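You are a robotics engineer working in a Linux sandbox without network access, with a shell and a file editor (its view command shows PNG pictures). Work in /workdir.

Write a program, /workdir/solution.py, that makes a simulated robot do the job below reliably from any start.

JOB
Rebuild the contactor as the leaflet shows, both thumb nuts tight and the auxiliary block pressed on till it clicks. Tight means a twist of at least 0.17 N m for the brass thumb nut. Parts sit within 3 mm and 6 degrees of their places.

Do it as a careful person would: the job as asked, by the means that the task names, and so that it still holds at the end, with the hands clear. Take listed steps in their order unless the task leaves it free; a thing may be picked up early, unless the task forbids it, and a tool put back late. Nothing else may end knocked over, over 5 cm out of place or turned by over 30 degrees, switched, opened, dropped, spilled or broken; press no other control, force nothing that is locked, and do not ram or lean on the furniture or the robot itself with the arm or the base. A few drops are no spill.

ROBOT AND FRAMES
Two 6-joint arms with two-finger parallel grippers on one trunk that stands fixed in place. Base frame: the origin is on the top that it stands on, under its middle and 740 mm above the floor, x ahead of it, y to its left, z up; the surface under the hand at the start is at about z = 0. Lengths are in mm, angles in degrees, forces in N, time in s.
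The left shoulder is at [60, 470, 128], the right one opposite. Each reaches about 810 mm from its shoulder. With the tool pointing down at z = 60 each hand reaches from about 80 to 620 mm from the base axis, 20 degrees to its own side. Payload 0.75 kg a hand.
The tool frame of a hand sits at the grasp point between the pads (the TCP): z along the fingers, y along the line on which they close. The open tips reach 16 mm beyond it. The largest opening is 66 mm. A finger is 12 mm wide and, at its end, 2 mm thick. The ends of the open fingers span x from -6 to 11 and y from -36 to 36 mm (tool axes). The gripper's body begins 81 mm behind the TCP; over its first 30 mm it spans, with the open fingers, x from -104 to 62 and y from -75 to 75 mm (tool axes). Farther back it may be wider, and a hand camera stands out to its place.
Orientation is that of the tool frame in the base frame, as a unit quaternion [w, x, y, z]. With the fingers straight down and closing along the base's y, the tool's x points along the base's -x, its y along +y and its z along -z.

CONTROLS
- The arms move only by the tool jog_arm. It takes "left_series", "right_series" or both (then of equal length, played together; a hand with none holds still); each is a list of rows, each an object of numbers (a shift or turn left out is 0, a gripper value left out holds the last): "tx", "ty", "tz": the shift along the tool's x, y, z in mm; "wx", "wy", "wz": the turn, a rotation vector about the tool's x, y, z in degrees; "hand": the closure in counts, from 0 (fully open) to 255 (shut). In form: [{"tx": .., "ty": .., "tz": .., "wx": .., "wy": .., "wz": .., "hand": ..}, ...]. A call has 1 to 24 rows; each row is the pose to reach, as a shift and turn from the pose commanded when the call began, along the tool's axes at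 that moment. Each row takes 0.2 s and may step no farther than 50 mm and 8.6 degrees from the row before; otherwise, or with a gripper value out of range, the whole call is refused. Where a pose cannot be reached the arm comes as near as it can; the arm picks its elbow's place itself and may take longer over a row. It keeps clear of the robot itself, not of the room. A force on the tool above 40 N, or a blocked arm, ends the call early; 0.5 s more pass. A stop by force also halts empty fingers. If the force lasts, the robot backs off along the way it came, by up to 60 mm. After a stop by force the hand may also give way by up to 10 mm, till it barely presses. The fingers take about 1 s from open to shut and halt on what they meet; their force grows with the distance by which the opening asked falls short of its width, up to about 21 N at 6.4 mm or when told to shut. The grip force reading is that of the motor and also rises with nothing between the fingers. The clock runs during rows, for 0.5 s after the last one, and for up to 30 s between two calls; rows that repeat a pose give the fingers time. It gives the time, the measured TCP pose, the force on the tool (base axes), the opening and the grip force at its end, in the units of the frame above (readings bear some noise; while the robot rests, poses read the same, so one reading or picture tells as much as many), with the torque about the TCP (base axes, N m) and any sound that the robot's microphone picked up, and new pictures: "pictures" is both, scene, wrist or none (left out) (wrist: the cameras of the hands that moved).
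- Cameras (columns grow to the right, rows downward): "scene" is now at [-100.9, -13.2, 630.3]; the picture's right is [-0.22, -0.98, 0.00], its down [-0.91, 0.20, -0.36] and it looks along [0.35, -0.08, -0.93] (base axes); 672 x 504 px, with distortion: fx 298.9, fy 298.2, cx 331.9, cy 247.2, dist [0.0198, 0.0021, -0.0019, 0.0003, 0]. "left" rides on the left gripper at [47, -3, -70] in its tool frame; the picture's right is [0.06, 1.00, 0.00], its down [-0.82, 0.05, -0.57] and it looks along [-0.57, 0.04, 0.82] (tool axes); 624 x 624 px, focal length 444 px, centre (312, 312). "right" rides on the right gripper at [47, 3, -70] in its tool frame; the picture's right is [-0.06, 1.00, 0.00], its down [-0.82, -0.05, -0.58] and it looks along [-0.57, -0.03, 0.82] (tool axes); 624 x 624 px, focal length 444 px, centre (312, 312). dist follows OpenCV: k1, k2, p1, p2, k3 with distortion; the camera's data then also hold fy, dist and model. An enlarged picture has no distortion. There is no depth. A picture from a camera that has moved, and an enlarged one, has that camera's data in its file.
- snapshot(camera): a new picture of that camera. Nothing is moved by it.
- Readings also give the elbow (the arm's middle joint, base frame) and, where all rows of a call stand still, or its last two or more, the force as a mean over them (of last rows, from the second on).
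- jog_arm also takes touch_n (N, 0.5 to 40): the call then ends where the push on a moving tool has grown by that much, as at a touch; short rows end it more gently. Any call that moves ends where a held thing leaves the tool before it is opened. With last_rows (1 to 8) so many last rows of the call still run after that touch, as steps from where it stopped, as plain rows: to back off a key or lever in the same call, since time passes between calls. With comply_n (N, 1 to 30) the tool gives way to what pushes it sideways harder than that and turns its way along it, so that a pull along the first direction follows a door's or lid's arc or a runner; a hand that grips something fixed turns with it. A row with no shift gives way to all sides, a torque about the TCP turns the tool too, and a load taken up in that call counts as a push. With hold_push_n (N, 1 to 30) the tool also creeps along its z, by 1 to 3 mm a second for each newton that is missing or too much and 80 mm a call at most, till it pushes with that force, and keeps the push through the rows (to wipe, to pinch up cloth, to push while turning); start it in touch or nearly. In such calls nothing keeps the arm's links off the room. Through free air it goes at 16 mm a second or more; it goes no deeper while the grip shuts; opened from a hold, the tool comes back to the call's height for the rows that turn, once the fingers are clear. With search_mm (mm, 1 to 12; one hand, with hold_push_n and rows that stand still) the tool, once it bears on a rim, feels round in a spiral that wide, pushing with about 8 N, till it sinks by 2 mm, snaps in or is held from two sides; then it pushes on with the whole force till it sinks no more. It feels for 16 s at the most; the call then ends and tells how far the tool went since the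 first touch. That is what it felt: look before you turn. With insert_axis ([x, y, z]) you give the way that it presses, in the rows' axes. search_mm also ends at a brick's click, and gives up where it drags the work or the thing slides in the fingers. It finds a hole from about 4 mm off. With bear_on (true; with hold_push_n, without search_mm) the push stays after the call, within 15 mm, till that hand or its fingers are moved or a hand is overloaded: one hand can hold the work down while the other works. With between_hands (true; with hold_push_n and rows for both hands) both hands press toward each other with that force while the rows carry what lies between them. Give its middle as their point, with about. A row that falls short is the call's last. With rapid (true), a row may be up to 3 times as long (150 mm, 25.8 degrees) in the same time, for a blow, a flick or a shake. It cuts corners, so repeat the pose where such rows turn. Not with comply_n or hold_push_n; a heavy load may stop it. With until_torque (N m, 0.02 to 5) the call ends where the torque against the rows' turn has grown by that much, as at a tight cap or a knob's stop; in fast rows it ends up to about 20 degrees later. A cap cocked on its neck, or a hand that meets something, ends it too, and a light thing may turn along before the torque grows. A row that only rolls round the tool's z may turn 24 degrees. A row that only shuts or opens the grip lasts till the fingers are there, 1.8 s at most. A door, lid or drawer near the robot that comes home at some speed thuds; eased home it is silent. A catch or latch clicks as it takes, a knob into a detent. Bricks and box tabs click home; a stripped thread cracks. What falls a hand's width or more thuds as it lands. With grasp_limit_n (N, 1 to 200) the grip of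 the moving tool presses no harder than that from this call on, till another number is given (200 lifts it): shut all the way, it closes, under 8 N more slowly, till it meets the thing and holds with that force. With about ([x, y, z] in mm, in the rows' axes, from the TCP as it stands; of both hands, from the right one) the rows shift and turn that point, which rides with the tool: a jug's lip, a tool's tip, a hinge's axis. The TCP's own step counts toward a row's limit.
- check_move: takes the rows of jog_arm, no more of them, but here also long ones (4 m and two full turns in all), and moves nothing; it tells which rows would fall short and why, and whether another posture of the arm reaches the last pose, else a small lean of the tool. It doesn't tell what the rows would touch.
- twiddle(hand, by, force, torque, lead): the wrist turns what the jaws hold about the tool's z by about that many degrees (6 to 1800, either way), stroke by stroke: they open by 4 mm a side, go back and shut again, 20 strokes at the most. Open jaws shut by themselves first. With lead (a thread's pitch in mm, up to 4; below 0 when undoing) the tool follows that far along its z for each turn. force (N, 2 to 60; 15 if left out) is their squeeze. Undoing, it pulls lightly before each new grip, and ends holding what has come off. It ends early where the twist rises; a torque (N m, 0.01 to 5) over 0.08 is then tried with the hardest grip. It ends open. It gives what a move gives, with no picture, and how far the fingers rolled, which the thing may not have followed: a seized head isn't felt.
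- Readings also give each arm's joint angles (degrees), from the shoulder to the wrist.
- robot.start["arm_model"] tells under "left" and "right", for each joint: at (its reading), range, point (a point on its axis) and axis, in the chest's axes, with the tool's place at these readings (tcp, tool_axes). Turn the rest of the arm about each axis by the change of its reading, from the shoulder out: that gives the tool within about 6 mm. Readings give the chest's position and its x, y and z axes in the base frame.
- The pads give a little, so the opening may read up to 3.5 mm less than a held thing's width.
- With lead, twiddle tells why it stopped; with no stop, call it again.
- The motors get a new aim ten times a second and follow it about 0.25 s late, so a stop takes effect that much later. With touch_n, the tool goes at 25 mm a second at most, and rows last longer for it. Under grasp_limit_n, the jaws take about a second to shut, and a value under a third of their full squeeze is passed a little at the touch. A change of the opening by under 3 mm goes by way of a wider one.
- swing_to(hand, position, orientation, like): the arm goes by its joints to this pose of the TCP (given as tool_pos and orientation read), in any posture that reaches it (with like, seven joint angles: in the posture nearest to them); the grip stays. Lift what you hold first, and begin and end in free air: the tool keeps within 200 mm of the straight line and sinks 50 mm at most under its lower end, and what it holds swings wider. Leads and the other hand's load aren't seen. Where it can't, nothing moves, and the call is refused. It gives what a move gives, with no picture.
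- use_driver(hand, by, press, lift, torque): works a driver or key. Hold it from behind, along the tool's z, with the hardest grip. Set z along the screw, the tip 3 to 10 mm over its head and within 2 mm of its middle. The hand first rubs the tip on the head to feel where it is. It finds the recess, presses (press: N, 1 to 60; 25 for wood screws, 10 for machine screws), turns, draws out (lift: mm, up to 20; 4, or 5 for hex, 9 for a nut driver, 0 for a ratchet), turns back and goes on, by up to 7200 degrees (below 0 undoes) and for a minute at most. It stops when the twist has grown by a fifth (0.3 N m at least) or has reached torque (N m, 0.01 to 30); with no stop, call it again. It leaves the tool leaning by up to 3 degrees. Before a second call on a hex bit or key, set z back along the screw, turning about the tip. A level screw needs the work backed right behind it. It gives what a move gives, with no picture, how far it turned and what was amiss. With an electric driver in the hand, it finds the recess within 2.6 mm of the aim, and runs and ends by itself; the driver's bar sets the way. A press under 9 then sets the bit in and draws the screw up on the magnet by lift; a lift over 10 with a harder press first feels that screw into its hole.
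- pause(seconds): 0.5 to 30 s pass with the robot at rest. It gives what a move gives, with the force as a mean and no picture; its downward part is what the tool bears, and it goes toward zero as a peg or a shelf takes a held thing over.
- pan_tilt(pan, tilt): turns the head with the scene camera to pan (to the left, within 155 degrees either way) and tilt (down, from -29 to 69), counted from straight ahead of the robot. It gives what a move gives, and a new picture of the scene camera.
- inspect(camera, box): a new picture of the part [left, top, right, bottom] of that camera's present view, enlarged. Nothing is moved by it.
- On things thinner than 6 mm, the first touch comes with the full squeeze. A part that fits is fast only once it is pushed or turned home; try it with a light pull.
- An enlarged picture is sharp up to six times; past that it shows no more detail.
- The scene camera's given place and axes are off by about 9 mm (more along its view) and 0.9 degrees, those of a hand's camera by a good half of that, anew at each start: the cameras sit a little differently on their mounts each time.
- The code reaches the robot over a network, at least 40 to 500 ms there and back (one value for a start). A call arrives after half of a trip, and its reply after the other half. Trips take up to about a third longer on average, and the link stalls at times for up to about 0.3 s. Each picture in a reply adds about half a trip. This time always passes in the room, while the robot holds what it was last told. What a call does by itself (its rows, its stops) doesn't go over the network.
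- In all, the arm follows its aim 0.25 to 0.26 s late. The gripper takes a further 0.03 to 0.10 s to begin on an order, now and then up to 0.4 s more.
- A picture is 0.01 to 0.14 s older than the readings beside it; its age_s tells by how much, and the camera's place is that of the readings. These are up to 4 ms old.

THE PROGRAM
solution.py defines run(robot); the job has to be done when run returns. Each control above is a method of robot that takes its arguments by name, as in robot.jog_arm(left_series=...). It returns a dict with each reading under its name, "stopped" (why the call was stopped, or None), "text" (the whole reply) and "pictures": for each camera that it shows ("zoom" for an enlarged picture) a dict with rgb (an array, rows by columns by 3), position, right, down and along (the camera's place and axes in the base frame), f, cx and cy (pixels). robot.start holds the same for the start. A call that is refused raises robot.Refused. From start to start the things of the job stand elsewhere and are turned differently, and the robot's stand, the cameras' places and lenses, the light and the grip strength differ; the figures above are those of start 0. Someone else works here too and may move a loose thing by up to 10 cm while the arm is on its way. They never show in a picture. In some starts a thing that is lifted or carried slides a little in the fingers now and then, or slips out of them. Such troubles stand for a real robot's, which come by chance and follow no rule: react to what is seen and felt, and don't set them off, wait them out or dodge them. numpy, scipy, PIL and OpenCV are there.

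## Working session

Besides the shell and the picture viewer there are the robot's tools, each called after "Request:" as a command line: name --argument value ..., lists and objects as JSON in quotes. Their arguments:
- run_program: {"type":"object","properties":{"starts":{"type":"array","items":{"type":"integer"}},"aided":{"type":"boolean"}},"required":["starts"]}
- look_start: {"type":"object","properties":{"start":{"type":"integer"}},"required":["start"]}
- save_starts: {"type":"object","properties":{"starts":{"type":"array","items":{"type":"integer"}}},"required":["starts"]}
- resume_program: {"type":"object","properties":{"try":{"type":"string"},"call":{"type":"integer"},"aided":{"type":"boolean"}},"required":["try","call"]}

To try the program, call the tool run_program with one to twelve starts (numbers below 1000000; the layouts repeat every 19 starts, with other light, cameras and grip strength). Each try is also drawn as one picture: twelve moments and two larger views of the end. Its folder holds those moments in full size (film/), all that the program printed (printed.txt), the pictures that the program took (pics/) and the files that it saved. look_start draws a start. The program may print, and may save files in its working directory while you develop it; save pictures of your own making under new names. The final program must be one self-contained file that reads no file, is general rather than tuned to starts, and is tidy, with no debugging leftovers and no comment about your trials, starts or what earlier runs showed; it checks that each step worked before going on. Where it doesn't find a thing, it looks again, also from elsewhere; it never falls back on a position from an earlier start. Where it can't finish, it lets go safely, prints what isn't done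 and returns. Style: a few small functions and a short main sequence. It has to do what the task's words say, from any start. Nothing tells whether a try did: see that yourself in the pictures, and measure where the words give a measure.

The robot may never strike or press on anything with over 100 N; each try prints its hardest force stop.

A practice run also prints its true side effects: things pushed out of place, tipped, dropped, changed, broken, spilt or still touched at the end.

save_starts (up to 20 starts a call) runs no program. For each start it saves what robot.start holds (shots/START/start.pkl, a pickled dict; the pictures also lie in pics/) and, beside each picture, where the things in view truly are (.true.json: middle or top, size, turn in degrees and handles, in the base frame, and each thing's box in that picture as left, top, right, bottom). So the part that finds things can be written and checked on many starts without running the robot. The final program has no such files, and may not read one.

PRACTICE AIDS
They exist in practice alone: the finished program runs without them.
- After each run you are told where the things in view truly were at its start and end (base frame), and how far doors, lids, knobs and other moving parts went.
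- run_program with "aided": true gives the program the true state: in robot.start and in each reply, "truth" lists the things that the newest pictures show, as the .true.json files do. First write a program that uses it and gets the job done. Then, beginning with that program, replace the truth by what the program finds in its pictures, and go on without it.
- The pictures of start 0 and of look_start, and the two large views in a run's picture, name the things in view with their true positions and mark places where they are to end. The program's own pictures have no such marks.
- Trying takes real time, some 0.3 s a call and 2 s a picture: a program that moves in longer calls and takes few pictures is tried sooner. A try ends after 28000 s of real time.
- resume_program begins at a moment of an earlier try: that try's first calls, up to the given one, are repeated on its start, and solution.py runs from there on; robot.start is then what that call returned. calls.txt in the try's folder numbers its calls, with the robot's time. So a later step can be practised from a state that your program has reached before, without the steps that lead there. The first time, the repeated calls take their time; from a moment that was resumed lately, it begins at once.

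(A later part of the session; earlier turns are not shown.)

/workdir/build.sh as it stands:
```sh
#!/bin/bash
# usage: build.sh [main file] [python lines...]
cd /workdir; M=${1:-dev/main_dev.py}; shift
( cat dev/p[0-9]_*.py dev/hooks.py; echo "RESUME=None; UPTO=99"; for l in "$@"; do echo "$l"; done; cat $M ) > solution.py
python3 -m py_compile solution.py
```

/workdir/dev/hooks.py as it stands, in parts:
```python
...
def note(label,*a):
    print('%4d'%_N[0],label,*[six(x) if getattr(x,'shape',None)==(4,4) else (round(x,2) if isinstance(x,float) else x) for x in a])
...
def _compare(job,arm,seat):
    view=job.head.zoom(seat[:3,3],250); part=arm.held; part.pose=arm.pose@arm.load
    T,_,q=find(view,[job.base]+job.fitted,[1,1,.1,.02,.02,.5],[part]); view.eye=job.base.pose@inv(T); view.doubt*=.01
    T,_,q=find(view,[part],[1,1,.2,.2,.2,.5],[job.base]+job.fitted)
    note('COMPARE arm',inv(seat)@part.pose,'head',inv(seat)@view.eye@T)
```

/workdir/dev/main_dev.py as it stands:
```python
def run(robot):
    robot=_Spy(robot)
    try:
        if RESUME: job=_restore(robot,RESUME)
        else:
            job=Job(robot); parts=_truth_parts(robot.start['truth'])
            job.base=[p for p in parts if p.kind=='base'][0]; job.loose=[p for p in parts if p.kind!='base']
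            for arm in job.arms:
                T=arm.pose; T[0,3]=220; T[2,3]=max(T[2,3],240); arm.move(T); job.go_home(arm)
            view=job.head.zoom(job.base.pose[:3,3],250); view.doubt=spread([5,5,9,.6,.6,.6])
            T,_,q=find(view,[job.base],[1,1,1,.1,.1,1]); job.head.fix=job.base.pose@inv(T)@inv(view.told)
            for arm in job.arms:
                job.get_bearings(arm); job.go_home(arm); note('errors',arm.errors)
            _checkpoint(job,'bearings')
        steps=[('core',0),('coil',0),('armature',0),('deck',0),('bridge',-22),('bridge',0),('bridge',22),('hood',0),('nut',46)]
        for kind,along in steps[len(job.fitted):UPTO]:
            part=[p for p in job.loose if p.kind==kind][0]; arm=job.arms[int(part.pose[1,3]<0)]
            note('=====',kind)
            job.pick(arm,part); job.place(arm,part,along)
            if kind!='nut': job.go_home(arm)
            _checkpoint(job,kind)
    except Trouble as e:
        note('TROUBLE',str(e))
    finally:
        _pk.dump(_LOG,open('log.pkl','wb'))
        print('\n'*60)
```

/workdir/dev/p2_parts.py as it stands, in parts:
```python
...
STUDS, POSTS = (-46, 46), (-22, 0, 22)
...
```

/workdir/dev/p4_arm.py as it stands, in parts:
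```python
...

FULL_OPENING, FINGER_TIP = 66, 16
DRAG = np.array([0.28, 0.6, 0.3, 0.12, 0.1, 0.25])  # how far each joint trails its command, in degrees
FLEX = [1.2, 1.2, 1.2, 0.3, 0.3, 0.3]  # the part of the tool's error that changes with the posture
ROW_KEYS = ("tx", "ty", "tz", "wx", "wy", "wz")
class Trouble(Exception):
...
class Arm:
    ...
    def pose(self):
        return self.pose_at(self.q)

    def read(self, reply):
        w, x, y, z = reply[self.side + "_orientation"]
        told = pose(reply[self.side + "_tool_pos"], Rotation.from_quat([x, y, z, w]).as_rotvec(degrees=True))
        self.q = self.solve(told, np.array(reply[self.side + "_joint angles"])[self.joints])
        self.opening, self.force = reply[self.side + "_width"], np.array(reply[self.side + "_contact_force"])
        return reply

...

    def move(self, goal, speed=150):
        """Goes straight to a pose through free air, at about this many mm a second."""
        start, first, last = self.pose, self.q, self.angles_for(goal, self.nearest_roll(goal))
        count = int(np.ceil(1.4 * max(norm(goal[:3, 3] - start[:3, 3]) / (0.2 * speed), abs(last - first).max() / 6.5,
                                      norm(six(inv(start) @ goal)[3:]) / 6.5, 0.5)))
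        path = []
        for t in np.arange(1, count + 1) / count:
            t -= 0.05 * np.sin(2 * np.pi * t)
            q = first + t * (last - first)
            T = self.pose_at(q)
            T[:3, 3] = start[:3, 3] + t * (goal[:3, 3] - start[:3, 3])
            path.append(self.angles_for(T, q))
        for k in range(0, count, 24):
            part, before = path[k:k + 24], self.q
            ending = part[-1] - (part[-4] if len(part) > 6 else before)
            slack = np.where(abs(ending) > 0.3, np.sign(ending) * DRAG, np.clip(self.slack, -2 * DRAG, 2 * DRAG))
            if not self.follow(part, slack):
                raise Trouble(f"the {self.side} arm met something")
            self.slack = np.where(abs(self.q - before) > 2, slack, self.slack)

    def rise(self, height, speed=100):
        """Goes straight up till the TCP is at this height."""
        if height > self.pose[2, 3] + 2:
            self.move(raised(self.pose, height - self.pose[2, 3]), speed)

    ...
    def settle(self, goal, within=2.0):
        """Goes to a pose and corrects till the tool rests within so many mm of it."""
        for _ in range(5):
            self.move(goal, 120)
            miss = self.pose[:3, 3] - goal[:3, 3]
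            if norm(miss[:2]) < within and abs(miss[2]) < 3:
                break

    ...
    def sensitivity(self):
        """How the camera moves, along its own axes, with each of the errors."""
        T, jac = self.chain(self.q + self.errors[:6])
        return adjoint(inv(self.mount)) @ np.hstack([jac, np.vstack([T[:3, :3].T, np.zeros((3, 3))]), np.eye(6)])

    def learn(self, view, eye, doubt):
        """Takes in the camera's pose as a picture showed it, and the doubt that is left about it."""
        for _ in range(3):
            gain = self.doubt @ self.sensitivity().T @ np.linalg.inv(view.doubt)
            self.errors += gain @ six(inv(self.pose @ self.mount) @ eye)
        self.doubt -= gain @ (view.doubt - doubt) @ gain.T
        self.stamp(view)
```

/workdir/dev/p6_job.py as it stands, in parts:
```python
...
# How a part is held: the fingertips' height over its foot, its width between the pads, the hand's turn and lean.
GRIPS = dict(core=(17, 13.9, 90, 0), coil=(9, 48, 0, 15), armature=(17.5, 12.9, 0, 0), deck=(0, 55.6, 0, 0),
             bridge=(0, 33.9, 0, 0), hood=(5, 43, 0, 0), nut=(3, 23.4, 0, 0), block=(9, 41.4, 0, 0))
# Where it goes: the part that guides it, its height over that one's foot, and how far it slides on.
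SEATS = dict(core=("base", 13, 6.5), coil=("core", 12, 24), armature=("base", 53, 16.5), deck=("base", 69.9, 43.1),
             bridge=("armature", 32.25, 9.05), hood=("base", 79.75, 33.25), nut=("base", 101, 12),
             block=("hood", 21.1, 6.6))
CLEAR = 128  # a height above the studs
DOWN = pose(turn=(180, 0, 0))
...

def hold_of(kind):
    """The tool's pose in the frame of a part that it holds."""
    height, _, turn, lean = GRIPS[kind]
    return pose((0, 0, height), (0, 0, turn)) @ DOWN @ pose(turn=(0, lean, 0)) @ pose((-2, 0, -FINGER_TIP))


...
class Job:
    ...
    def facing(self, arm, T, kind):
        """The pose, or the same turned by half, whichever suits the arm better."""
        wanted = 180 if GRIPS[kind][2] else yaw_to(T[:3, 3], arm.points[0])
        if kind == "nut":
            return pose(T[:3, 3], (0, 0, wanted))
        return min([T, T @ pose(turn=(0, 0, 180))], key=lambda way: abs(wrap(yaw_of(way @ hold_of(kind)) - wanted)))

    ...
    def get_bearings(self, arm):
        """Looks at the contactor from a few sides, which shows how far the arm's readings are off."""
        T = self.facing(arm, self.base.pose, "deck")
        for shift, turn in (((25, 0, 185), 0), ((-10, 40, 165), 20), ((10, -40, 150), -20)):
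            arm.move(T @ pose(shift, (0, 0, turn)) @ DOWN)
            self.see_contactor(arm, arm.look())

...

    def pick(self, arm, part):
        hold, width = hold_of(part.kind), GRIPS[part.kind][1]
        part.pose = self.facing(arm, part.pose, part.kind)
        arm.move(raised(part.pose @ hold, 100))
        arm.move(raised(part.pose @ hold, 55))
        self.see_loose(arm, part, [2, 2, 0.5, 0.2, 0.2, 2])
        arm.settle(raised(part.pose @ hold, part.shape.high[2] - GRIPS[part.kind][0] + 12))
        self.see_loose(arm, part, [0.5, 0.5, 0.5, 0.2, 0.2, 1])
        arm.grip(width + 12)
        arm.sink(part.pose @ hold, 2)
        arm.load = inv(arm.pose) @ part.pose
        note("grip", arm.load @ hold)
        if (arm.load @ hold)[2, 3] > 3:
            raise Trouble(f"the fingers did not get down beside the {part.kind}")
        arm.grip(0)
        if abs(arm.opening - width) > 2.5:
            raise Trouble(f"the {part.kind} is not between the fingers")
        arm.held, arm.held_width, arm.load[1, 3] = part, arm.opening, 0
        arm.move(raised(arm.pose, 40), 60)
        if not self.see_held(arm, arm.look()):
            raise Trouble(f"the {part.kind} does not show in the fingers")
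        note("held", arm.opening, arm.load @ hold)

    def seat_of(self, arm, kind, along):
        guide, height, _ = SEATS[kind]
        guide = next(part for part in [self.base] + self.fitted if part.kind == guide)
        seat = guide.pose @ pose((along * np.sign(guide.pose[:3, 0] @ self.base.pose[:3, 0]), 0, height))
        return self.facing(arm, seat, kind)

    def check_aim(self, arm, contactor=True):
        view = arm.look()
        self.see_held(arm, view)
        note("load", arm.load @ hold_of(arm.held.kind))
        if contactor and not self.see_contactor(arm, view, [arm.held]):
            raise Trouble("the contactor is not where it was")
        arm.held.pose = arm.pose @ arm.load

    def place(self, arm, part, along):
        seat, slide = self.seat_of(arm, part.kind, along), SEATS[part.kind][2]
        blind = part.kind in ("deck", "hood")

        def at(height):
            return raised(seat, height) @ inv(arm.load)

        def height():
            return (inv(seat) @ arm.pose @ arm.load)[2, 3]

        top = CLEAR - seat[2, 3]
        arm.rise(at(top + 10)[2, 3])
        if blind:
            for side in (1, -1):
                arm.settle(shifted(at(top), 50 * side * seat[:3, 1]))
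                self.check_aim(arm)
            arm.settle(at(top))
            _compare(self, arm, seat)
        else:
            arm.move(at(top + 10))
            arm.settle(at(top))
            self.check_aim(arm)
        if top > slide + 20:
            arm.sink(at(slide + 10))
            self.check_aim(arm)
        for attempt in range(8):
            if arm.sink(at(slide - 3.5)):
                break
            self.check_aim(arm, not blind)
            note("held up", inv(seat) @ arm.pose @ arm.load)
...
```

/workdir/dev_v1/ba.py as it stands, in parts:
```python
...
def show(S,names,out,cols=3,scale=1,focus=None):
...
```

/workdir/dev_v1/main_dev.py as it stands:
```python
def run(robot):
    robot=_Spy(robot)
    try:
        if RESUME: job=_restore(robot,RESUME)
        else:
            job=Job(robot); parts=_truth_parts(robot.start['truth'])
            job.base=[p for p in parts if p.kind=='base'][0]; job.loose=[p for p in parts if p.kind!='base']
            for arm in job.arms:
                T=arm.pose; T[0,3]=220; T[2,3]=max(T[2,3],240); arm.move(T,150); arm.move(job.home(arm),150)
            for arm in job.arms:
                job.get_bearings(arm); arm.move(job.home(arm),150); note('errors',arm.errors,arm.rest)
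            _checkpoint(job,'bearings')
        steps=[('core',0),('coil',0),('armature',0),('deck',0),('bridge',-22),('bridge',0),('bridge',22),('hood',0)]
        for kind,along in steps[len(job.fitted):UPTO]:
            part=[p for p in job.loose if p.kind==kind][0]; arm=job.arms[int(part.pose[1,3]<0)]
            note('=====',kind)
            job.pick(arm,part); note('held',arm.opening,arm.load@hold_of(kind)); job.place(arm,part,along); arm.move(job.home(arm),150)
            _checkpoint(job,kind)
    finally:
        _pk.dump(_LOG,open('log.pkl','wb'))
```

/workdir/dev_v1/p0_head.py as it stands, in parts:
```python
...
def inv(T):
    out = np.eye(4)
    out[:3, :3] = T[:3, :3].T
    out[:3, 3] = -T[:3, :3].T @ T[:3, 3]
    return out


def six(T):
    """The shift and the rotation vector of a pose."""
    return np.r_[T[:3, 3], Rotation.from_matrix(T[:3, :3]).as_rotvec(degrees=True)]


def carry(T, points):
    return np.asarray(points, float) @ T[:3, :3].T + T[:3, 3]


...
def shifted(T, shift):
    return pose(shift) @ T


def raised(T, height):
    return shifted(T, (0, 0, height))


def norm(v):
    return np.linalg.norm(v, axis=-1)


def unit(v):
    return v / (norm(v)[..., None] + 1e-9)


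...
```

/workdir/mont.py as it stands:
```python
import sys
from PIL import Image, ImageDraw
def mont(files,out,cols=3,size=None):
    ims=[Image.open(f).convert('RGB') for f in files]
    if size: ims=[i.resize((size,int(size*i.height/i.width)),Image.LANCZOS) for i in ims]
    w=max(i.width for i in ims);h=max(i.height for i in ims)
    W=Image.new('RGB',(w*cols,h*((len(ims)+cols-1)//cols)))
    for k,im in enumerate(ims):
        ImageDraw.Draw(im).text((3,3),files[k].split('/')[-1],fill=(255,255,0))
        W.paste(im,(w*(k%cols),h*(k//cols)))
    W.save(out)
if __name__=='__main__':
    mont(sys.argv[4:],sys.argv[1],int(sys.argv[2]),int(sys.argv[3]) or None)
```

View /workdir/pics/m.png

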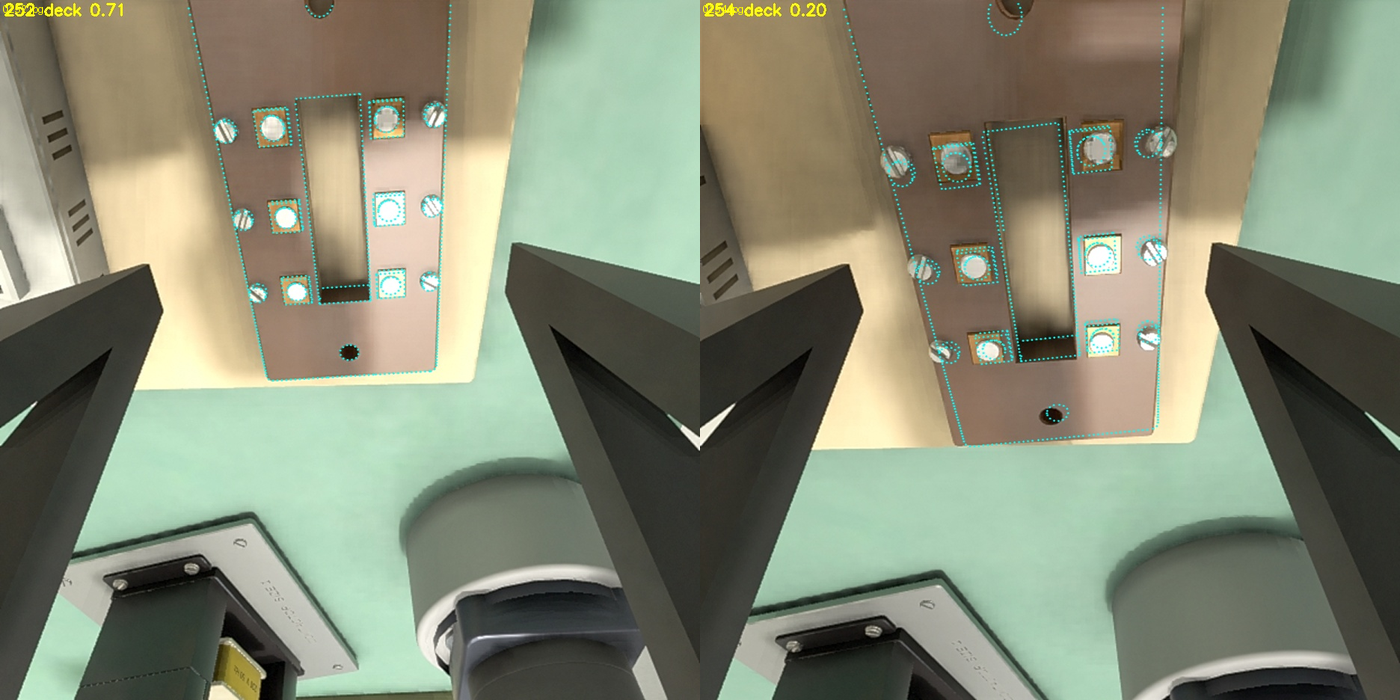

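```bash
cd /workdir; python3 - <<'E'
p='dev/p4_arm.py'; s=open(p).read()
s=s.replace('''        for _ in range(3):
            gain = self.doubt @ self.sensitivity().T @ np.linalg.inv(view.doubt)
            self.errors''','''        gain = self.doubt @ self.sensitivity().T @ np.linalg.inv(view.doubt)
        for _ in range(4):
            self.errors''')
open(p,'w').write(s)
p='dev/main_dev.py'; s=open(p).read()
s=s.replace("print('\\n'*60)","print(' '*2500)")
open(p,'w').write(s)
E
./build.sh && echo ok
```

```text
ok
```

Request:
run_program --starts '[3]' --aided true

```text
start 3: the program ran to its end; ended at 368 s after 273 calls; force stops 0; side effects: ct deck is still touched; picture: runs/012_start3/film.png
truly, at the start (base frame, mm): contactor base middle [158.0, 60.0, 57.0], turned -75.0 degrees; iron core middle [40.0, 226.0, 28.0], turned -84.0 degrees; yellow coil middle [112.0, 219.0, 21.0], turned -98.0 degrees; red armature middle [188.0, 231.0, 31.0], turned -94.0 degrees; brown contact deck middle [70.0, -180.0, 16.0], turned -90.0 degrees; grey arc hood middle [160.0, -185.0, 25.0], turned -97.0 degrees; copper contact bridge middle [41.0, 322.0, 15.0], turned -85.0 degrees; copper contact bridge middle [113.0, 322.0, 15.0], turned -102.0 degrees; copper contact bridge middle [185.0, 321.0, 15.0], turned -81.0 degrees; brass thumb nut middle [63.0, -282.0, 18.0], turned -93.0 degrees; brass thumb nut middle [125.0, -285.0, 18.0], turned -93.0 degrees; white auxiliary block middle [205.0, -281.0, 27.0], turned -85.0 degrees; magnet board middle [113.0, 274.0, 5.0], turned -90.0 degrees; housing board middle [136.0, -216.0, 9.0], turned -93.0 degrees; contactor leaflet middle [461.0, 98.0, 133.0], turned -95.0 degrees
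truly, at the end (base frame, mm): contactor base middle [141.0, 56.0, 57.0], turned -73.0 degrees; iron core middle [142.0, 56.0, 31.0], turned -73.0 degrees; yellow coil middle [141.0, 55.0, 36.0], turned -73.0 degrees; red armature middle [141.0, 56.0, 74.0], turned -73.0 degrees; brown contact deck middle [108.0, 48.0, 134.0], turned -75.0 degrees; grey arc hood middle [160.0, -185.0, 25.0], turned -97.0 degrees; copper contact bridge middle [41.0, 322.0, 15.0], turned -85.0 degrees; copper contact bridge middle [113.0, 322.0, 15.0], turned -102.0 degrees; copper contact bridge middle [185.0, 321.0, 15.0], turned -81.0 degrees; brass thumb nut middle [63.0, -282.0, 18.0], turned -93.0 degrees; brass thumb nut middle [125.0, -285.0, 18.0], turned -93.0 degrees; white auxiliary block middle [205.0, -281.0, 27.0], turned -85.0 degrees; magnet board middle [113.0, 274.0, 5.0], turned -90.0 degrees; housing board middle [136.0, -215.0, 9.0], turned -93.0 degrees; contactor leaflet middle [461.0, 98.0, 133.0], turned -95.0 degrees
```

```bash
cd /workdir; R=$(ls -d runs/* | tail -n 1); grep -E "errors" $R/printed.txt; sed -n '/===== deck/,$p' $R/printed.txt | grep -v -E "sink|^ *$" | cut -c1-170
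```

```text
  13 errors [-0.19 -0.16 -0.06  2.9  -1.92  2.46 -3.54  1.13  0.01  0.48 -0.13  0.28  0.    0.11  0.04]
  20 errors [-0.02 -0.12  0.52  1.55 -1.41 -5.52 -1.92 -1.7  -0.18  0.17  0.4   0.19  0.14  0.34  0.05]
 242 ===== deck
 245    fit deck 0.71 [ 1.49  1.67 -0.19 -0.35  0.08  0.98] sd [0.03 0.02 0.07 0.13 0.07 0.03] 0.3s
 247    fit deck 0.65 [ 0.19 -0.47 -0.06 -0.41  0.21  0.11] sd [0.02 0.01 0.04 0.09 0.05 0.02] 0.2s
 260 grip [-0.41 -0.3   0.01  0.09 -0.1  -0.11]
 263    fit deck 0.59 [ 0.18  0.23 -0.26 -0.75  0.27  0.23] sd [0.02 0.01 0.02 0.06 0.03 0.02] 0.2s
 263 held 55.2 [-0.15 -0.4   0.27 -0.67 -0.37 -0.33]
 265 TEXT right hand out of reach, approached as far as the arm can: row 22 (row 22: the arm is stretched; short by 5.0 mm and 0.0 degrees)
 270    fit deck 0.59 [ 0.   -0.02 -0.04  0.11 -0.08 -0.02] sd [0.02 0.01 0.02 0.06 0.03 0.02] 0.2s
 270 load [-0.18 -0.35  0.31 -0.56 -0.29 -0.31]
 270    fit base 0.78 [-1.62 -0.74 -0.18 -0.12 -0.02 -0.13] sd [0.08 0.04 0.08 0.03 0.05 0.04] 0.4s
 273    fit deck 0.58 [-0.02  0.03 -0.    0.09  0.06 -0.03] sd [0.02 0.01 0.02 0.06 0.03 0.02] 0.2s
 273 load [-0.18 -0.36  0.31 -0.47 -0.35 -0.28]
 273    fit base 0.11 [ 0.22 -0.43  0.03  0.07 -0.06 -0.01] sd [0.31 0.24 0.52 0.15 0.16 0.19] 0.3s
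 273 TROUBLE the contactor is not where it was
```

```bash
cd /workdir; cat > dev/lg.py <<'E'
import pickle,sys,glob,numpy as np
np.set_printoptions(suppress=True,linewidth=200,precision=1)
R=glob.glob('/workdir/runs/%s*'%sys.argv[1])[0]; a,b=int(sys.argv[2]),int(sys.argv[3]); off=int(sys.argv[4]) if len(sys.argv)>4 else 0
L=pickle.load(open(R+'/log.pkl','rb'))
for i,(n,kw,r) in enumerate(L):
    k=i+1+off
    if a<=k<=b:
        s='left' if 'left_series' in kw or kw.get('hand')=='left' else 'right'
        if s+'_tool_pos' not in r: print(k,n); continue
        print(k,n[:5],s[0],len(kw.get(s+'_series',[])),'t',r['time'],np.array(r[s+'_tool_pos']),'F',np.array(r[s+'_contact_force']),'M',r[s+'_moment'],'w',r[s+'_width'],'q',np.array(r[s+'_joint angles'])[[0,1,3,4,5,6]],r['stopped'] or '')
E
python3 dev/lg.py 012 263 273; python3 - <<'E'
import pickle,json
s=pickle.load(open('/workdir/shots/3/start.pkl','rb'))
print(s['arm_model']['right'])
E
python3 mont.py pics/m.png 3 600 runs/012_start3/fits/0270.jpg runs/012_start3/fits/0273.jpg $(ls runs/012_start3/film/* | tail -n 1)
```

```text
263 jog_a r 1 t 349.3 [  77.7 -181.4   67.9] F [-0.3 -0.4 -2.9] M [0.07, -0.03, 0.01] w 55.2 q [ 87.3  -3.4 126.5  -1.4  58.    1.6] 
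264 jog_a r 7 t 352.0 [  79.5 -182.9  154.2] F [ 0.4  0.3 -3.7] M [0.0, -0.03, 0.05] w 55.2 q [ 87.2 -10.7 116.2  -1.7  75.7   1.7] 
265 jog_a r 22 t 357.2 [213.8  69.5 147. ] F [-1.8 -3.5 -1.5] M [0.06, 0.0, -0.03] w 55.2 q [ 74.7  55.   16.5  -1.9 109.4 -23.9] 
266 jog_a r 1 t 358.3 [209.   70.2 141.1] F [-0.7 -3.7 -0.7] M [0.06, -0.01, -0.05] w 55.2 q [ 75.2  56.5  14.6  -2.  110.7 -24.3] 
267 jog_a r 1 t 359.3 [209.   73.8 148.1] F [-0.4 -1.8 -1.7] M [-0.02, -0.01, -0.09] w 55.2 q [ 75.3  56.7  13.   -2.  110.5 -24.4] 
268 jog_a r 1 t 360.3 [208.8  72.  147. ] F [-0.3  0.8 -1.7] M [0.0, 0.09, 0.01] w 55.2 q [ 75.3  57.4  11.8  -2.  111.7 -24.5] 
269 jog_a r 1 t 361.3 [209.1  72.2 129.2] F [ 1.5  3.4 -2.7] M [-0.02, 0.0, 0.02] w 55.2 q [ 75.3  58.   14.2  -2.  110.5 -24.6] 
270 jog_a r 1 t 362.3 [209.6  73.1 132.3] F [ 0.2  5.  -2.1] M [-0.06, 0.0, 0.02] w 55.2 q [ 75.3  57.4  14.8  -2.  109.9 -24.5] 
271 jog_a r 8 t 365.5 [113.3  46.4 140.2] F [1.  8.9 1.1] M [-0.03, 0.0, 0.08] w 55.2 q [ 84.9  36.3  52.7  -2.   92.8 -14.8] 
272 jog_a r 1 t 366.5 [113.4  47.4 144.4] F [-0.2  0.1 -1.6] M [-0.07, -0.03, 0.07] w 55.2 q [ 84.9  36.2  52.1  -2.1  93.1 -14.6] 
273 jog_a r 1 t 367.5 [113.8  47.8 146.7] F [-0.1 -0.6 -2.9] M [0.03, 0.0, 0.08] w 55.2 q [ 84.9  36.   51.9  -2.1  93.1 -14.4] 
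{'at': [0.08, -3.72, 0.0, 99.36, -0.11, 85.51, 0.3], 'range': [[-175.0, 175.0], [-104.0, 70.0], [0.0, 0.0], [2.0, 178.0], [-175.0, 175.0], [-105.0, 126.0], [-175.0, 175.0]], 'point': [[60.0, -470.0, -48.0], [60.0, -470.0, 0.0], [60.0, -470.0, 0.0], [99.9, -469.9, 303.3], [299.0, -469.7, 283.6], [398.5, -469.5, 273.8], [396.4, -469.7, 169.1]], 'axis': [[0.0, 0.0, 1.0], [-0.0014, 1.0, 0.0], [0.0, 0.0, 0.0], [-0.0014, 1.0, 0.0], [0.9952, 0.0014, -0.0982], [-0.0016, 1.0, -0.0019], [-0.0199, -0.002, -0.9998]], 'slides': [False, False, False, False, False, False, False], 'tcp': [394.6, -469.9, 74.1], 'tool_axes': [[-0.9998, 0.0046, 0.0191], [0.0045, 1.0, -0.0021], [-0.0191, -0.002, -0.9998]]}
```

View /workdir/pics/m.png

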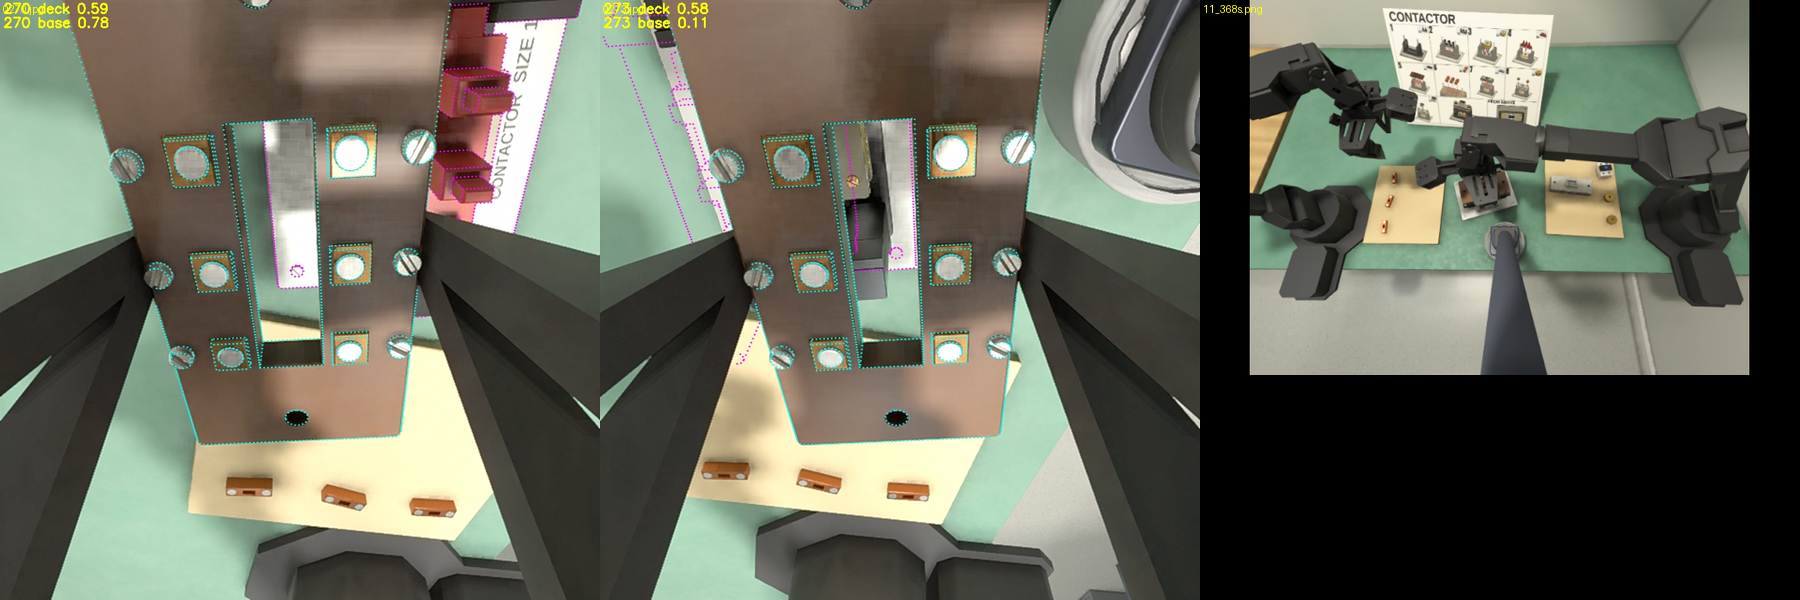

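```bash
cd /workdir; python3 - <<'E'
import pickle,json,numpy as np
np.set_printoptions(suppress=True,precision=0,linewidth=200)
for i in range(19):
    th=json.load(open(f'shots/{i}/pics/000_scene.true.json'))['things']
    g=lambda k:[t for t in th if k in t['name']]
    b=g('base')[0]; c=np.array(b['centre'][:2]); y=np.radians(b['yaw']); ax=np.array([np.cos(y),np.sin(y)])
    hs=np.array([60,470*np.sign(g('hood')[0]['centre'][1])]); ms=hs*(1,-1)
    d=lambda p,s:round(float(np.linalg.norm(np.array(p[:2])-s)))
    L=g('leaflet')[0]
    print(i,c,b['yaw'],'H: base',d(c,hs),'studs',sorted(d(c+s*46*ax,hs) for s in(-1,1)),'| M: base',d(c,ms),'studs',sorted(d(c+s*46*ax,ms) for s in(-1,1)),'| near H',[d(t['centre'],hs) for k in('nut','aux') for t in g(k)],'near M',[d(t['centre'],ms) for t in g('bridge')],'leaf',L['centre'][:2],L['yaw'])
E
```

```text
0 [181. -48.] -88.0 H: base 439 studs [396, 483] | M: base 532 studs [487, 577] | near H [142, 130, 163] near M [218, 240, 280] leaf [395.0, -181.0] -87.0
1 [142.  -1.] -71.0 H: base 476 studs [436, 517] | M: base 478 studs [433, 524] | near H [194, 163, 163] near M [173, 163, 183] leaf [372.0, 110.0] -89.0
2 [155.  38.] -117.0 H: base 517 studs [473, 561] | M: base 442 studs [408, 479] | near H [201, 195, 224] near M [154, 146, 171] leaf [473.0, 58.0] -99.0
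3 [158.  60.] -75.0 H: base 539 studs [498, 581] | M: base 422 studs [376, 468] | near H [188, 196, 238] near M [149, 157, 194] leaf [461.0, 98.0] -95.0Traceback (most recent call last):
  File "<stdin>", line 9, in <module>
IndexError: list index out of range
```

```bash
cd /workdir; python3 - <<'E'
import pickle,json,numpy as np
np.set_printoptions(suppress=True,precision=0,linewidth=200)
for i in range(4,19):
    th=json.load(open(f'shots/{i}/pics/000_scene.true.json'))['things']
    g=lambda k:[t for t in th if k in t['name']]
    b=g('base')[0]; c=np.array(b['centre'][:2]); y=np.radians(b['yaw']); ax=np.array([np.cos(y),np.sin(y)])
    hs=np.array([60,470*np.sign(g('hood')[0]['centre'][1])]); ms=hs*(1,-1)
    d=lambda p,s:round(float(np.linalg.norm(np.array(p[:2])-s)))
    L=(g('leaflet')+[dict(centre=[0,0],yaw=0)])[0]
    print(i,c,b['yaw'],'H: base',d(c,hs),'studs',sorted(d(c+s*46*ax,hs) for s in(-1,1)),'| M: base',d(c,ms),'studs',sorted(d(c+s*46*ax,ms) for s in(-1,1)),'| near H',[d(t['centre'],hs) for k in('nut','aux') for t in g(k)],'near M',[d(t['centre'],ms) for t in g('bridge')],'leaf',L['centre'][:2],L['yaw'])
E
```

```text
4 [126.  -4.] 90.0 H: base 479 studs [433, 524] | M: base 471 studs [425, 516] | near H [227, 185, 159] near M [215, 187, 184] leaf [0, 0] 0
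5 [198.  31.] -70.0 H: base 520 studs [483, 558] | M: base 460 studs [414, 506] | near H [197, 200, 236] near M [141, 150, 188] leaf [479.0, 94.0] -100.0
6 [131.   0.] 84.0 H: base 475 studs [431, 520] | M: base 475 studs [429, 521] | near H [203, 178, 184] near M [261, 216, 191] leaf [0, 0] 0
7 [149.   7.] -78.0 H: base 485 studs [443, 528] | M: base 471 studs [425, 517] | near H [189, 171, 187] near M [174, 177, 205] leaf [391.0, -41.0] -75.0
8 [150.  15.] -76.0 H: base 493 studs [452, 535] | M: base 464 studs [418, 510] | near H [193, 181, 202] near M [139, 157, 201] leaf [471.0, 26.0] -99.0
9 [168.  44.] -80.0 H: base 525 studs [483, 568] | M: base 439 studs [394, 485] | near H [233, 241, 278] near M [143, 156, 197] leaf [450.0, 78.0] -103.0
10 [134. -46.] -84.0 H: base 430 studs [386, 475] | M: base 521 studs [475, 567] | near H [137, 128, 164] near M [224, 244, 281] leaf [427.0, 14.0] -84.0
11 [193.  61.] -85.0 H: base 547 studs [504, 591] | M: base 430 studs [385, 475] | near H [186, 215, 274] near M [148, 144, 174] leaf [0, 0] 0
12 [151.  51.] -116.0 H: base 529 studs [485, 573] | M: base 429 studs [394, 466] | near H [209, 204, 233] near M [134, 150, 194] leaf [0, 0] 0
13 [165.  46.] -78.0 H: base 527 studs [485, 569] | M: base 437 studs [391, 483] | near H [217, 213, 241] near M [144, 154, 192] leaf [0, 0] 0
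14 [200.  38.] -98.0 H: base 527 studs [481, 573] | M: base 454 studs [413, 496] | near H [213, 214, 248] near M [150, 163, 203] leaf [0, 0] 0
15 [203.  46.] -107.0 H: base 535 studs [489, 581] | M: base 447 studs [411, 486] | near H [197, 211, 258] near M [131, 152, 198] leaf [463.0, -57.0] -77.0
16 [140.  44.] -86.0 H: base 520 studs [475, 565] | M: base 433 studs [388, 479] | near H [226, 217, 236] near M [158, 156, 185] leaf [0, 0] 0
17 [159.  58.] -75.0 H: base 537 studs [496, 579] | M: base 424 studs [378, 470] | near H [232, 238, 276] near M [154, 166, 205] leaf [0, 0] 0
18 [164. -40.] -96.0 H: base 442 studs [397, 488] | M: base 520 studs [477, 565] | near H [131, 116, 146] near M [242, 229, 238] leaf [413.0, -122.0] -78.0
```

```bash
cd /workdir; grep -l -i -E "force|blocked" runs/00[2-7]*/printed.txt; grep -h -i -E "stopped|blocked" runs/00[2-7]*/printed.txt | cut -c1-300 | head; ls runs/004_start3 runs/004_start9 runs/005_start3| head -40; python3 - <<'E'
import pickle,glob
for f in sorted(glob.glob('/workdir/runs/00[2-8]*/*.pkl')):
    if 'cp_' in f: continue
    try: L=pickle.load(open(f,'rb'))
    except Exception as e: print(f,e); continue
    def walk(o):
        if isinstance(o,dict):
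            if o.get('stopped'): print(f,o['stopped'][:150],o.get('right_elbow'),o.get('right_joint angles'),o.get('right_tool_pos'))
            else:
                for v in o.values(): walk(v)
        elif isinstance(o,(list,tuple)):
            for v in o: walk(v)
    walk(L)
E
```

```text
runs/003_start3/printed.txt
runs/005_start3/printed.txt
dict_keys(['stopped', 'text', 'time', 'left_tool_pos', 'left_orientation', 'left_contact_force', 'left_moment', 'left_width', 'left_finger_force', 'left_joint angles', 'left_elbow', 'right_tool_pos', 'right_orientation', 'right_contact_force', 'right_moment', 'right_width', 'right_finger_force', 'ri
right [ 205. -281.   27.] -135 50 [ 176. -310.  100.] [-28.  19. -13.] stopped in row 3 (right hand): the arm was blocked (upper arm on something outside); the commanded pose is now the measured one
right [ 205. -281.   27.] -90 30 [ 205. -344.   82.] [-65.  51.  -9.] stopped in row 3 (right hand): the arm was blocked (upper arm on something outside); the commanded pose is now the measured one
runs/004_start3:
calls.txt
film
film.png
id.pkl
log.pkl
pics
printed.txt
solution.py

runs/004_start9:
calls.txt
film
film.png
id.pkl
log.pkl
pics
printed.txt
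solution.py

runs/005_start3:
calls.txt
film
film.png
log.pkl
pics
printed.txt
solution.py
/workdir/runs/005_start3/log.pkl stopped in row 5 (right hand): the arm was blocked (upper arm on something outside); the commanded pose is now the measured one [49.2, -580.8, 413.0] [84.5, -32.3, 0.0, 150.6, -27.9, 55.4, 76.7] [154.1, -292.6, 89.8]
/workdir/runs/005_start3/log.pkl stopped in row 3 (right hand): the arm was blocked (upper arm on something outside); the commanded pose is now the measured one [47.4, -577.1, 410.0] [84.2, -32.3, 0.0, 150.5, -25.4, 54.4, 67.4] [148.3, -290.8, 87.4]
/workdir/runs/005_start3/log.pkl stopped in row 3 (right hand): the arm was blocked (upper arm on something outside); the commanded pose is now the measured one [47.4, -577.1, 410.0] [84.2, -32.3, 0.0, 152.6, -23.6, 51.9, 58.2] [141.2, -294.6, 75.5]
/workdir/runs/005_start3/log.pkl stopped in row 3 (right hand): the arm was blocked (upper arm on something outside); the commanded pose is now the measured one [50.2, -578.5, 414.1] [84.1, -32.2, 0.0, 153.2, -23.6, 50.3, 54.8] [140.4, -292.9, 72.7]
```

```bash
cd /workdir; python3 - <<'E'
p='dev/p4_arm.py'; s=open(p).read()
s=s.replace('''    def move(self, goal, speed=150):
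        """Goes straight to a pose through free air, at about this many mm a second."""
''','''    def to_wrist(self, T):
        """From the shoulder to the wrist, with the tool at this pose."""
        return carry(T @ inv(self.tool), self.points[4]) - self.points[1]

    def move(self, goal, speed=150):
        """Goes straight to a pose through free air, at about this many mm a second."""
        if not 100 < norm(self.to_wrist(goal)) < LONGEST_REACH:
            raise Trouble(f"the {self.side} arm can't reach so far")
''')
s=s.replace('''FULL_OPENING, FINGER_TIP = 66, 16
''','''FULL_OPENING, FINGER_TIP = 66, 16
EASY_REACH, LONGEST_REACH = 555, 597  # from the shoulder to the wrist
''')
open(p,'w').write(s)
p='dev/p6_job.py'; s=open(p).read()
s=s.replace('''def hold_of(kind):
    """The tool's pose in the frame of a part that it holds."""
    height, _, turn, lean = GRIPS[kind]
    return pose((0, 0, height), (0, 0, turn)) @ DOWN @ pose(turn=(0, lean, 0)) @ pose((-2, 0, -FINGER_TIP))
''','''def hold_of(kind, lean=0):
    """The tool's pose in the frame of a part that it holds."""
    height, _, turn, _ = GRIPS[kind]
    tips = pose((0, 0, height + 5 * abs(np.sin(np.radians(lean)))), (0, 0, turn)) @ DOWN
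    return tips @ pose(turn=(0, lean, 0)) @ pose((0 if kind == "nut" else -2.5, 0, -FINGER_TIP))


def best_hold(arm, part, seat):
    """Leans the hand so that the elbow needn't swing far back at the part, nor the arm stretch at the seat."""
    def strain(lean):
        hold = hold_of(part.kind, lean)
        cramped = 200 - norm(arm.to_wrist(part.pose @ hold)[:2])
        stretched = norm(arm.to_wrist(raised(seat, CLEAR - seat[2, 3]) @ hold)) - EASY_REACH
        return max(cramped, 0) + 2 * max(stretched, 0) + abs(lean)
    return hold_of(part.kind, min(GRIPS[part.kind][3], key=strain))
''')
s=s.replace('''GRIPS = dict(core=(17, 13.9, 90, 0), coil=(9, 48, 0, 15), armature=(17.5, 12.9, 0, 0), deck=(0, 55.6, 0, 0),
             bridge=(0, 33.9, 0, 0), hood=(5, 43, 0, 0), nut=(3, 23.4, 0, 0), block=(9, 41.4, 0, 0))''',
'''LEANS = range(-15, 21, 5)
GRIPS = dict(core=(17, 13.9, 90, [0]), coil=(8, 48, 0, [15]), armature=(17.5, 12.9, 0, LEANS), deck=(0, 55.6, 0, LEANS),
             bridge=(0, 33.9, 0, LEANS), hood=(5, 43, 0, LEANS), nut=(3, 23.4, 0, [0]), block=(9, 41.4, 0, LEANS))''')
s=s.replace('''    def pick(self, arm, part):
        hold, width = hold_of(part.kind), GRIPS[part.kind][1]
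        part.pose = self.facing(arm, part.pose, part.kind)
        arm.move(raised(part.pose @ hold, 100))
''','''    def pick(self, arm, part, seat):
        part.pose = self.facing(arm, part.pose, part.kind)
        hold, width = best_hold(arm, part, seat), GRIPS[part.kind][1]
        self._hold=hold; note("lean", hold @ inv(hold_of(part.kind)))
''')
s=s.replace("arm.move(raised(arm.pose, 40), 60)","arm.move(raised(arm.pose, 50), 60)")
s=s.replace('arm.load @ hold_of(arm.held.kind)','arm.load @ self._hold')
s=s.replace('''    def place(self, arm, part, along):
        seat, slide = self.seat_of(arm, part.kind, along), SEATS[part.kind][2]
''','''    def place(self, arm, part, seat):
        slide = SEATS[part.kind][2]
''')
s=s.replace('''        arm.rise(at(top + 10)[2, 3])
        if blind:
            for side in (1, -1):
                arm.settle(shifted(at(top), 50 * side * seat[:3, 1]))
                self.check_aim(arm)
            arm.settle(at(top))
            _compare(self, arm, seat)
        else:
            arm.move(at(top + 10))
            arm.settle(at(top))
''','''        back = (arm.pose[:3, 3] - self.base.pose[:3, 3]) * (1, 1, 0)
        arm.move(pose((*(self.base.pose[:2, 3] + 170 * unit(back)[:2]), at(top + 5)[2, 3])) @ pose(turn=six(arm.pose)[3:]))
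        if blind:
            aside = [shifted(at(top), side * seat[:3, 1]) for side in (-55, 55)]
            arm.settle(min(aside, key=lambda T: norm(arm.to_wrist(T))))
            self.check_aim(arm)
            arm.settle(at(top))
            _compare(self, arm, seat)
        else:
            arm.settle(at(top))
''')
open(p,'w').write(s)
p='dev/main_dev.py'; s=open(p).read()
s=s.replace("job.pick(arm,part); job.place(arm,part,along)","if kind=='nut': along=min(STUDS,key=lambda a:norm(arm.to_wrist(job.seat_of(arm,kind,a)@DOWN)))\n            seat=job.seat_of(arm,kind,along); job.pick(arm,part,seat); job.place(arm,part,seat)")
open(p,'w').write(s)
E
cat > dev/show.sh <<'E'
#!/bin/bash
# show.sh [run prefix] [from pattern]
cd /workdir; R=$(ls -d runs/${1}* | tail -n 1); echo $R; sed -n "/${2:-.}/,\$p" $R/printed.txt | grep -v -E "${3:-sink}|^ *$" | sed -E 's/ sd \[.*//; s/ +/ /g' | cut -c1-220
E
chmod +x dev/show.sh; ./build.sh && echo ok
```

```text
ok
```

Request:
run_program --starts '[3]' --aided true

```text
start 3: the program ran to its end; ended at 36 s after 15 calls; force stops 0; side effects: none; picture: runs/013_start3/film.png
truly, at the start (base frame, mm): contactor base middle [158.0, 60.0, 57.0], turned -75.0 degrees; iron core middle [40.0, 226.0, 28.0], turned -84.0 degrees; yellow coil middle [112.0, 219.0, 21.0], turned -98.0 degrees; red armature middle [188.0, 231.0, 31.0], turned -94.0 degrees; brown contact deck middle [70.0, -180.0, 16.0], turned -90.0 degrees; grey arc hood middle [160.0, -185.0, 25.0], turned -97.0 degrees; copper contact bridge middle [41.0, 322.0, 15.0], turned -85.0 degrees; copper contact bridge middle [113.0, 322.0, 15.0], turned -102.0 degrees; copper contact bridge middle [185.0, 321.0, 15.0], turned -81.0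 degrees; brass thumb nut middle [63.0, -282.0, 18.0], turned -93.0 degrees; brass thumb nut middle [125.0, -285.0, 18.0], turned -93.0 degrees; white auxiliary block middle [205.0, -281.0, 27.0], turned -85.0 degrees; magnet board middle [113.0, 274.0, 5.0], turned -90.0 degrees; housing board middle [136.0, -216.0, 9.0], turned -93.0 degrees; contactor leaflet middle [461.0, 98.0, 133.0], turned -95.0 degrees
truly, at the end (base frame, mm): contactor base middle [158.0, 60.0, 57.0], turned -75.0 degrees; iron core middle [40.0, 226.0, 28.0], turned -84.0 degrees; yellow coil middle [112.0, 219.0, 21.0], turned -98.0 degrees; red armature middle [188.0, 231.0, 31.0], turned -94.0 degrees; brown contact deck middle [70.0, -180.0, 16.0], turned -90.0 degrees; grey arc hood middle [160.0, -185.0, 25.0], turned -97.0 degrees; copper contact bridge middle [41.0, 322.0, 15.0], turned -85.0 degrees; copper contact bridge middle [113.0, 322.0, 15.0], turned -102.0 degrees; copper contact bridge middle [185.0, 321.0, 15.0], turned -81.0 degrees; brass thumb nut middle [63.0, -282.0, 18.0], turned -93.0 degrees; brass thumb nut middle [125.0, -285.0, 18.0], turned -93.0 degrees; white auxiliary block middle [205.0, -281.0, 27.0], turned -85.0 degrees; magnet board middle [113.0, 274.0, 5.0], turned -90.0 degrees; housing board middle [136.0, -216.0, 9.0], turned -93.0 degrees; contactor leaflet middle [461.0, 98.0, 133.0], turned -95.0 degrees
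```

```bash
cd /workdir; dev/show.sh 0 "===== deck"
```

```text
runs/013_start3
```

```bash
cd /workdir; python3 - <<'E'
p='dev/p6_job.py'; s=open(p).read()
s=s.replace('''        T = self.facing(arm, self.base.pose, "deck")
        for shift, turn in (((25, 0, 185), 0), ((-10, 40, 165), 20), ((10, -40, 150), -20)):''','''        T = self.facing(arm, self.base.pose, "nut")
        for shift, turn in (((55, 0, 185), 0), ((30, 40, 165), 25), ((30, -40, 150), -25)):''')
open(p,'w').write(s)
E
./build.sh && echo ok
```

```text
ok
```

Request:
run_program --starts '[3]' --aided true

```text
start 3: the program ran to its end; ended at 724 s after 564 calls; force stops 0; side effects: ct housing tipped; ct housing is still touched; ct nut is still touched; picture: runs/014_start3/film.png
truly, at the start (base frame, mm): contactor base middle [158.0, 60.0, 57.0], turned -75.0 degrees; iron core middle [40.0, 226.0, 28.0], turned -84.0 degrees; yellow coil middle [112.0, 219.0, 21.0], turned -98.0 degrees; red armature middle [188.0, 231.0, 31.0], turned -94.0 degrees; brown contact deck middle [70.0, -180.0, 16.0], turned -90.0 degrees; grey arc hood middle [160.0, -185.0, 25.0], turned -97.0 degrees; copper contact bridge middle [41.0, 322.0, 15.0], turned -85.0 degrees; copper contact bridge middle [113.0, 322.0, 15.0], turned -102.0 degrees; copper contact bridge middle [185.0, 321.0, 15.0], turned -81.0 degrees; brass thumb nut middle [63.0, -282.0, 18.0], turned -93.0 degrees; brass thumb nut middle [125.0, -285.0, 18.0], turned -93.0 degrees; white auxiliary block middle [205.0, -281.0, 27.0], turned -85.0 degrees; magnet board middle [113.0, 274.0, 5.0], turned -90.0 degrees; housing board middle [136.0, -216.0, 9.0], turned -93.0 degrees; contactor leaflet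 middle [461.0, 98.0, 133.0], turned -95.0 degrees
truly, at the end (base frame, mm): contactor base middle [231.0, 224.0, 57.0], turned -78.0 degrees; iron core middle [230.0, 223.0, 31.0], turned -78.0 degrees; yellow coil middle [230.0, 223.0, 36.0], turned -77.0 degrees; red armature middle [230.0, 223.0, 74.0], turned -78.0 degrees; brown contact deck middle [230.0, 223.0, 76.0], turned -78.0 degrees; grey arc hood middle [231.0, 223.0, 95.0], turned -78.0 degrees; copper contact bridge middle [225.0, 244.0, 91.0], turned -78.0 degrees; copper contact bridge middle [230.0, 223.0, 91.0], turned -78.0 degrees; copper contact bridge middle [235.0, 202.0, 91.0], turned -78.0 degrees; brass thumb nut middle [174.0, 15.0, 135.0], turned -104.0 degrees; brass thumb nut middle [235.0, 9.0, 126.0], turned -92.0 degrees; white auxiliary block middle [315.0, 15.0, 126.0], turned -83.0 degrees; housing board middle [245.0, 56.0, 75.0], turned -94.0 degrees; magnet board middle [130.0, 386.0, 5.0], turned -73.0 degrees; contactor leaflet middle [461.0, 98.0, 133.0], turned -95.0 degrees
```

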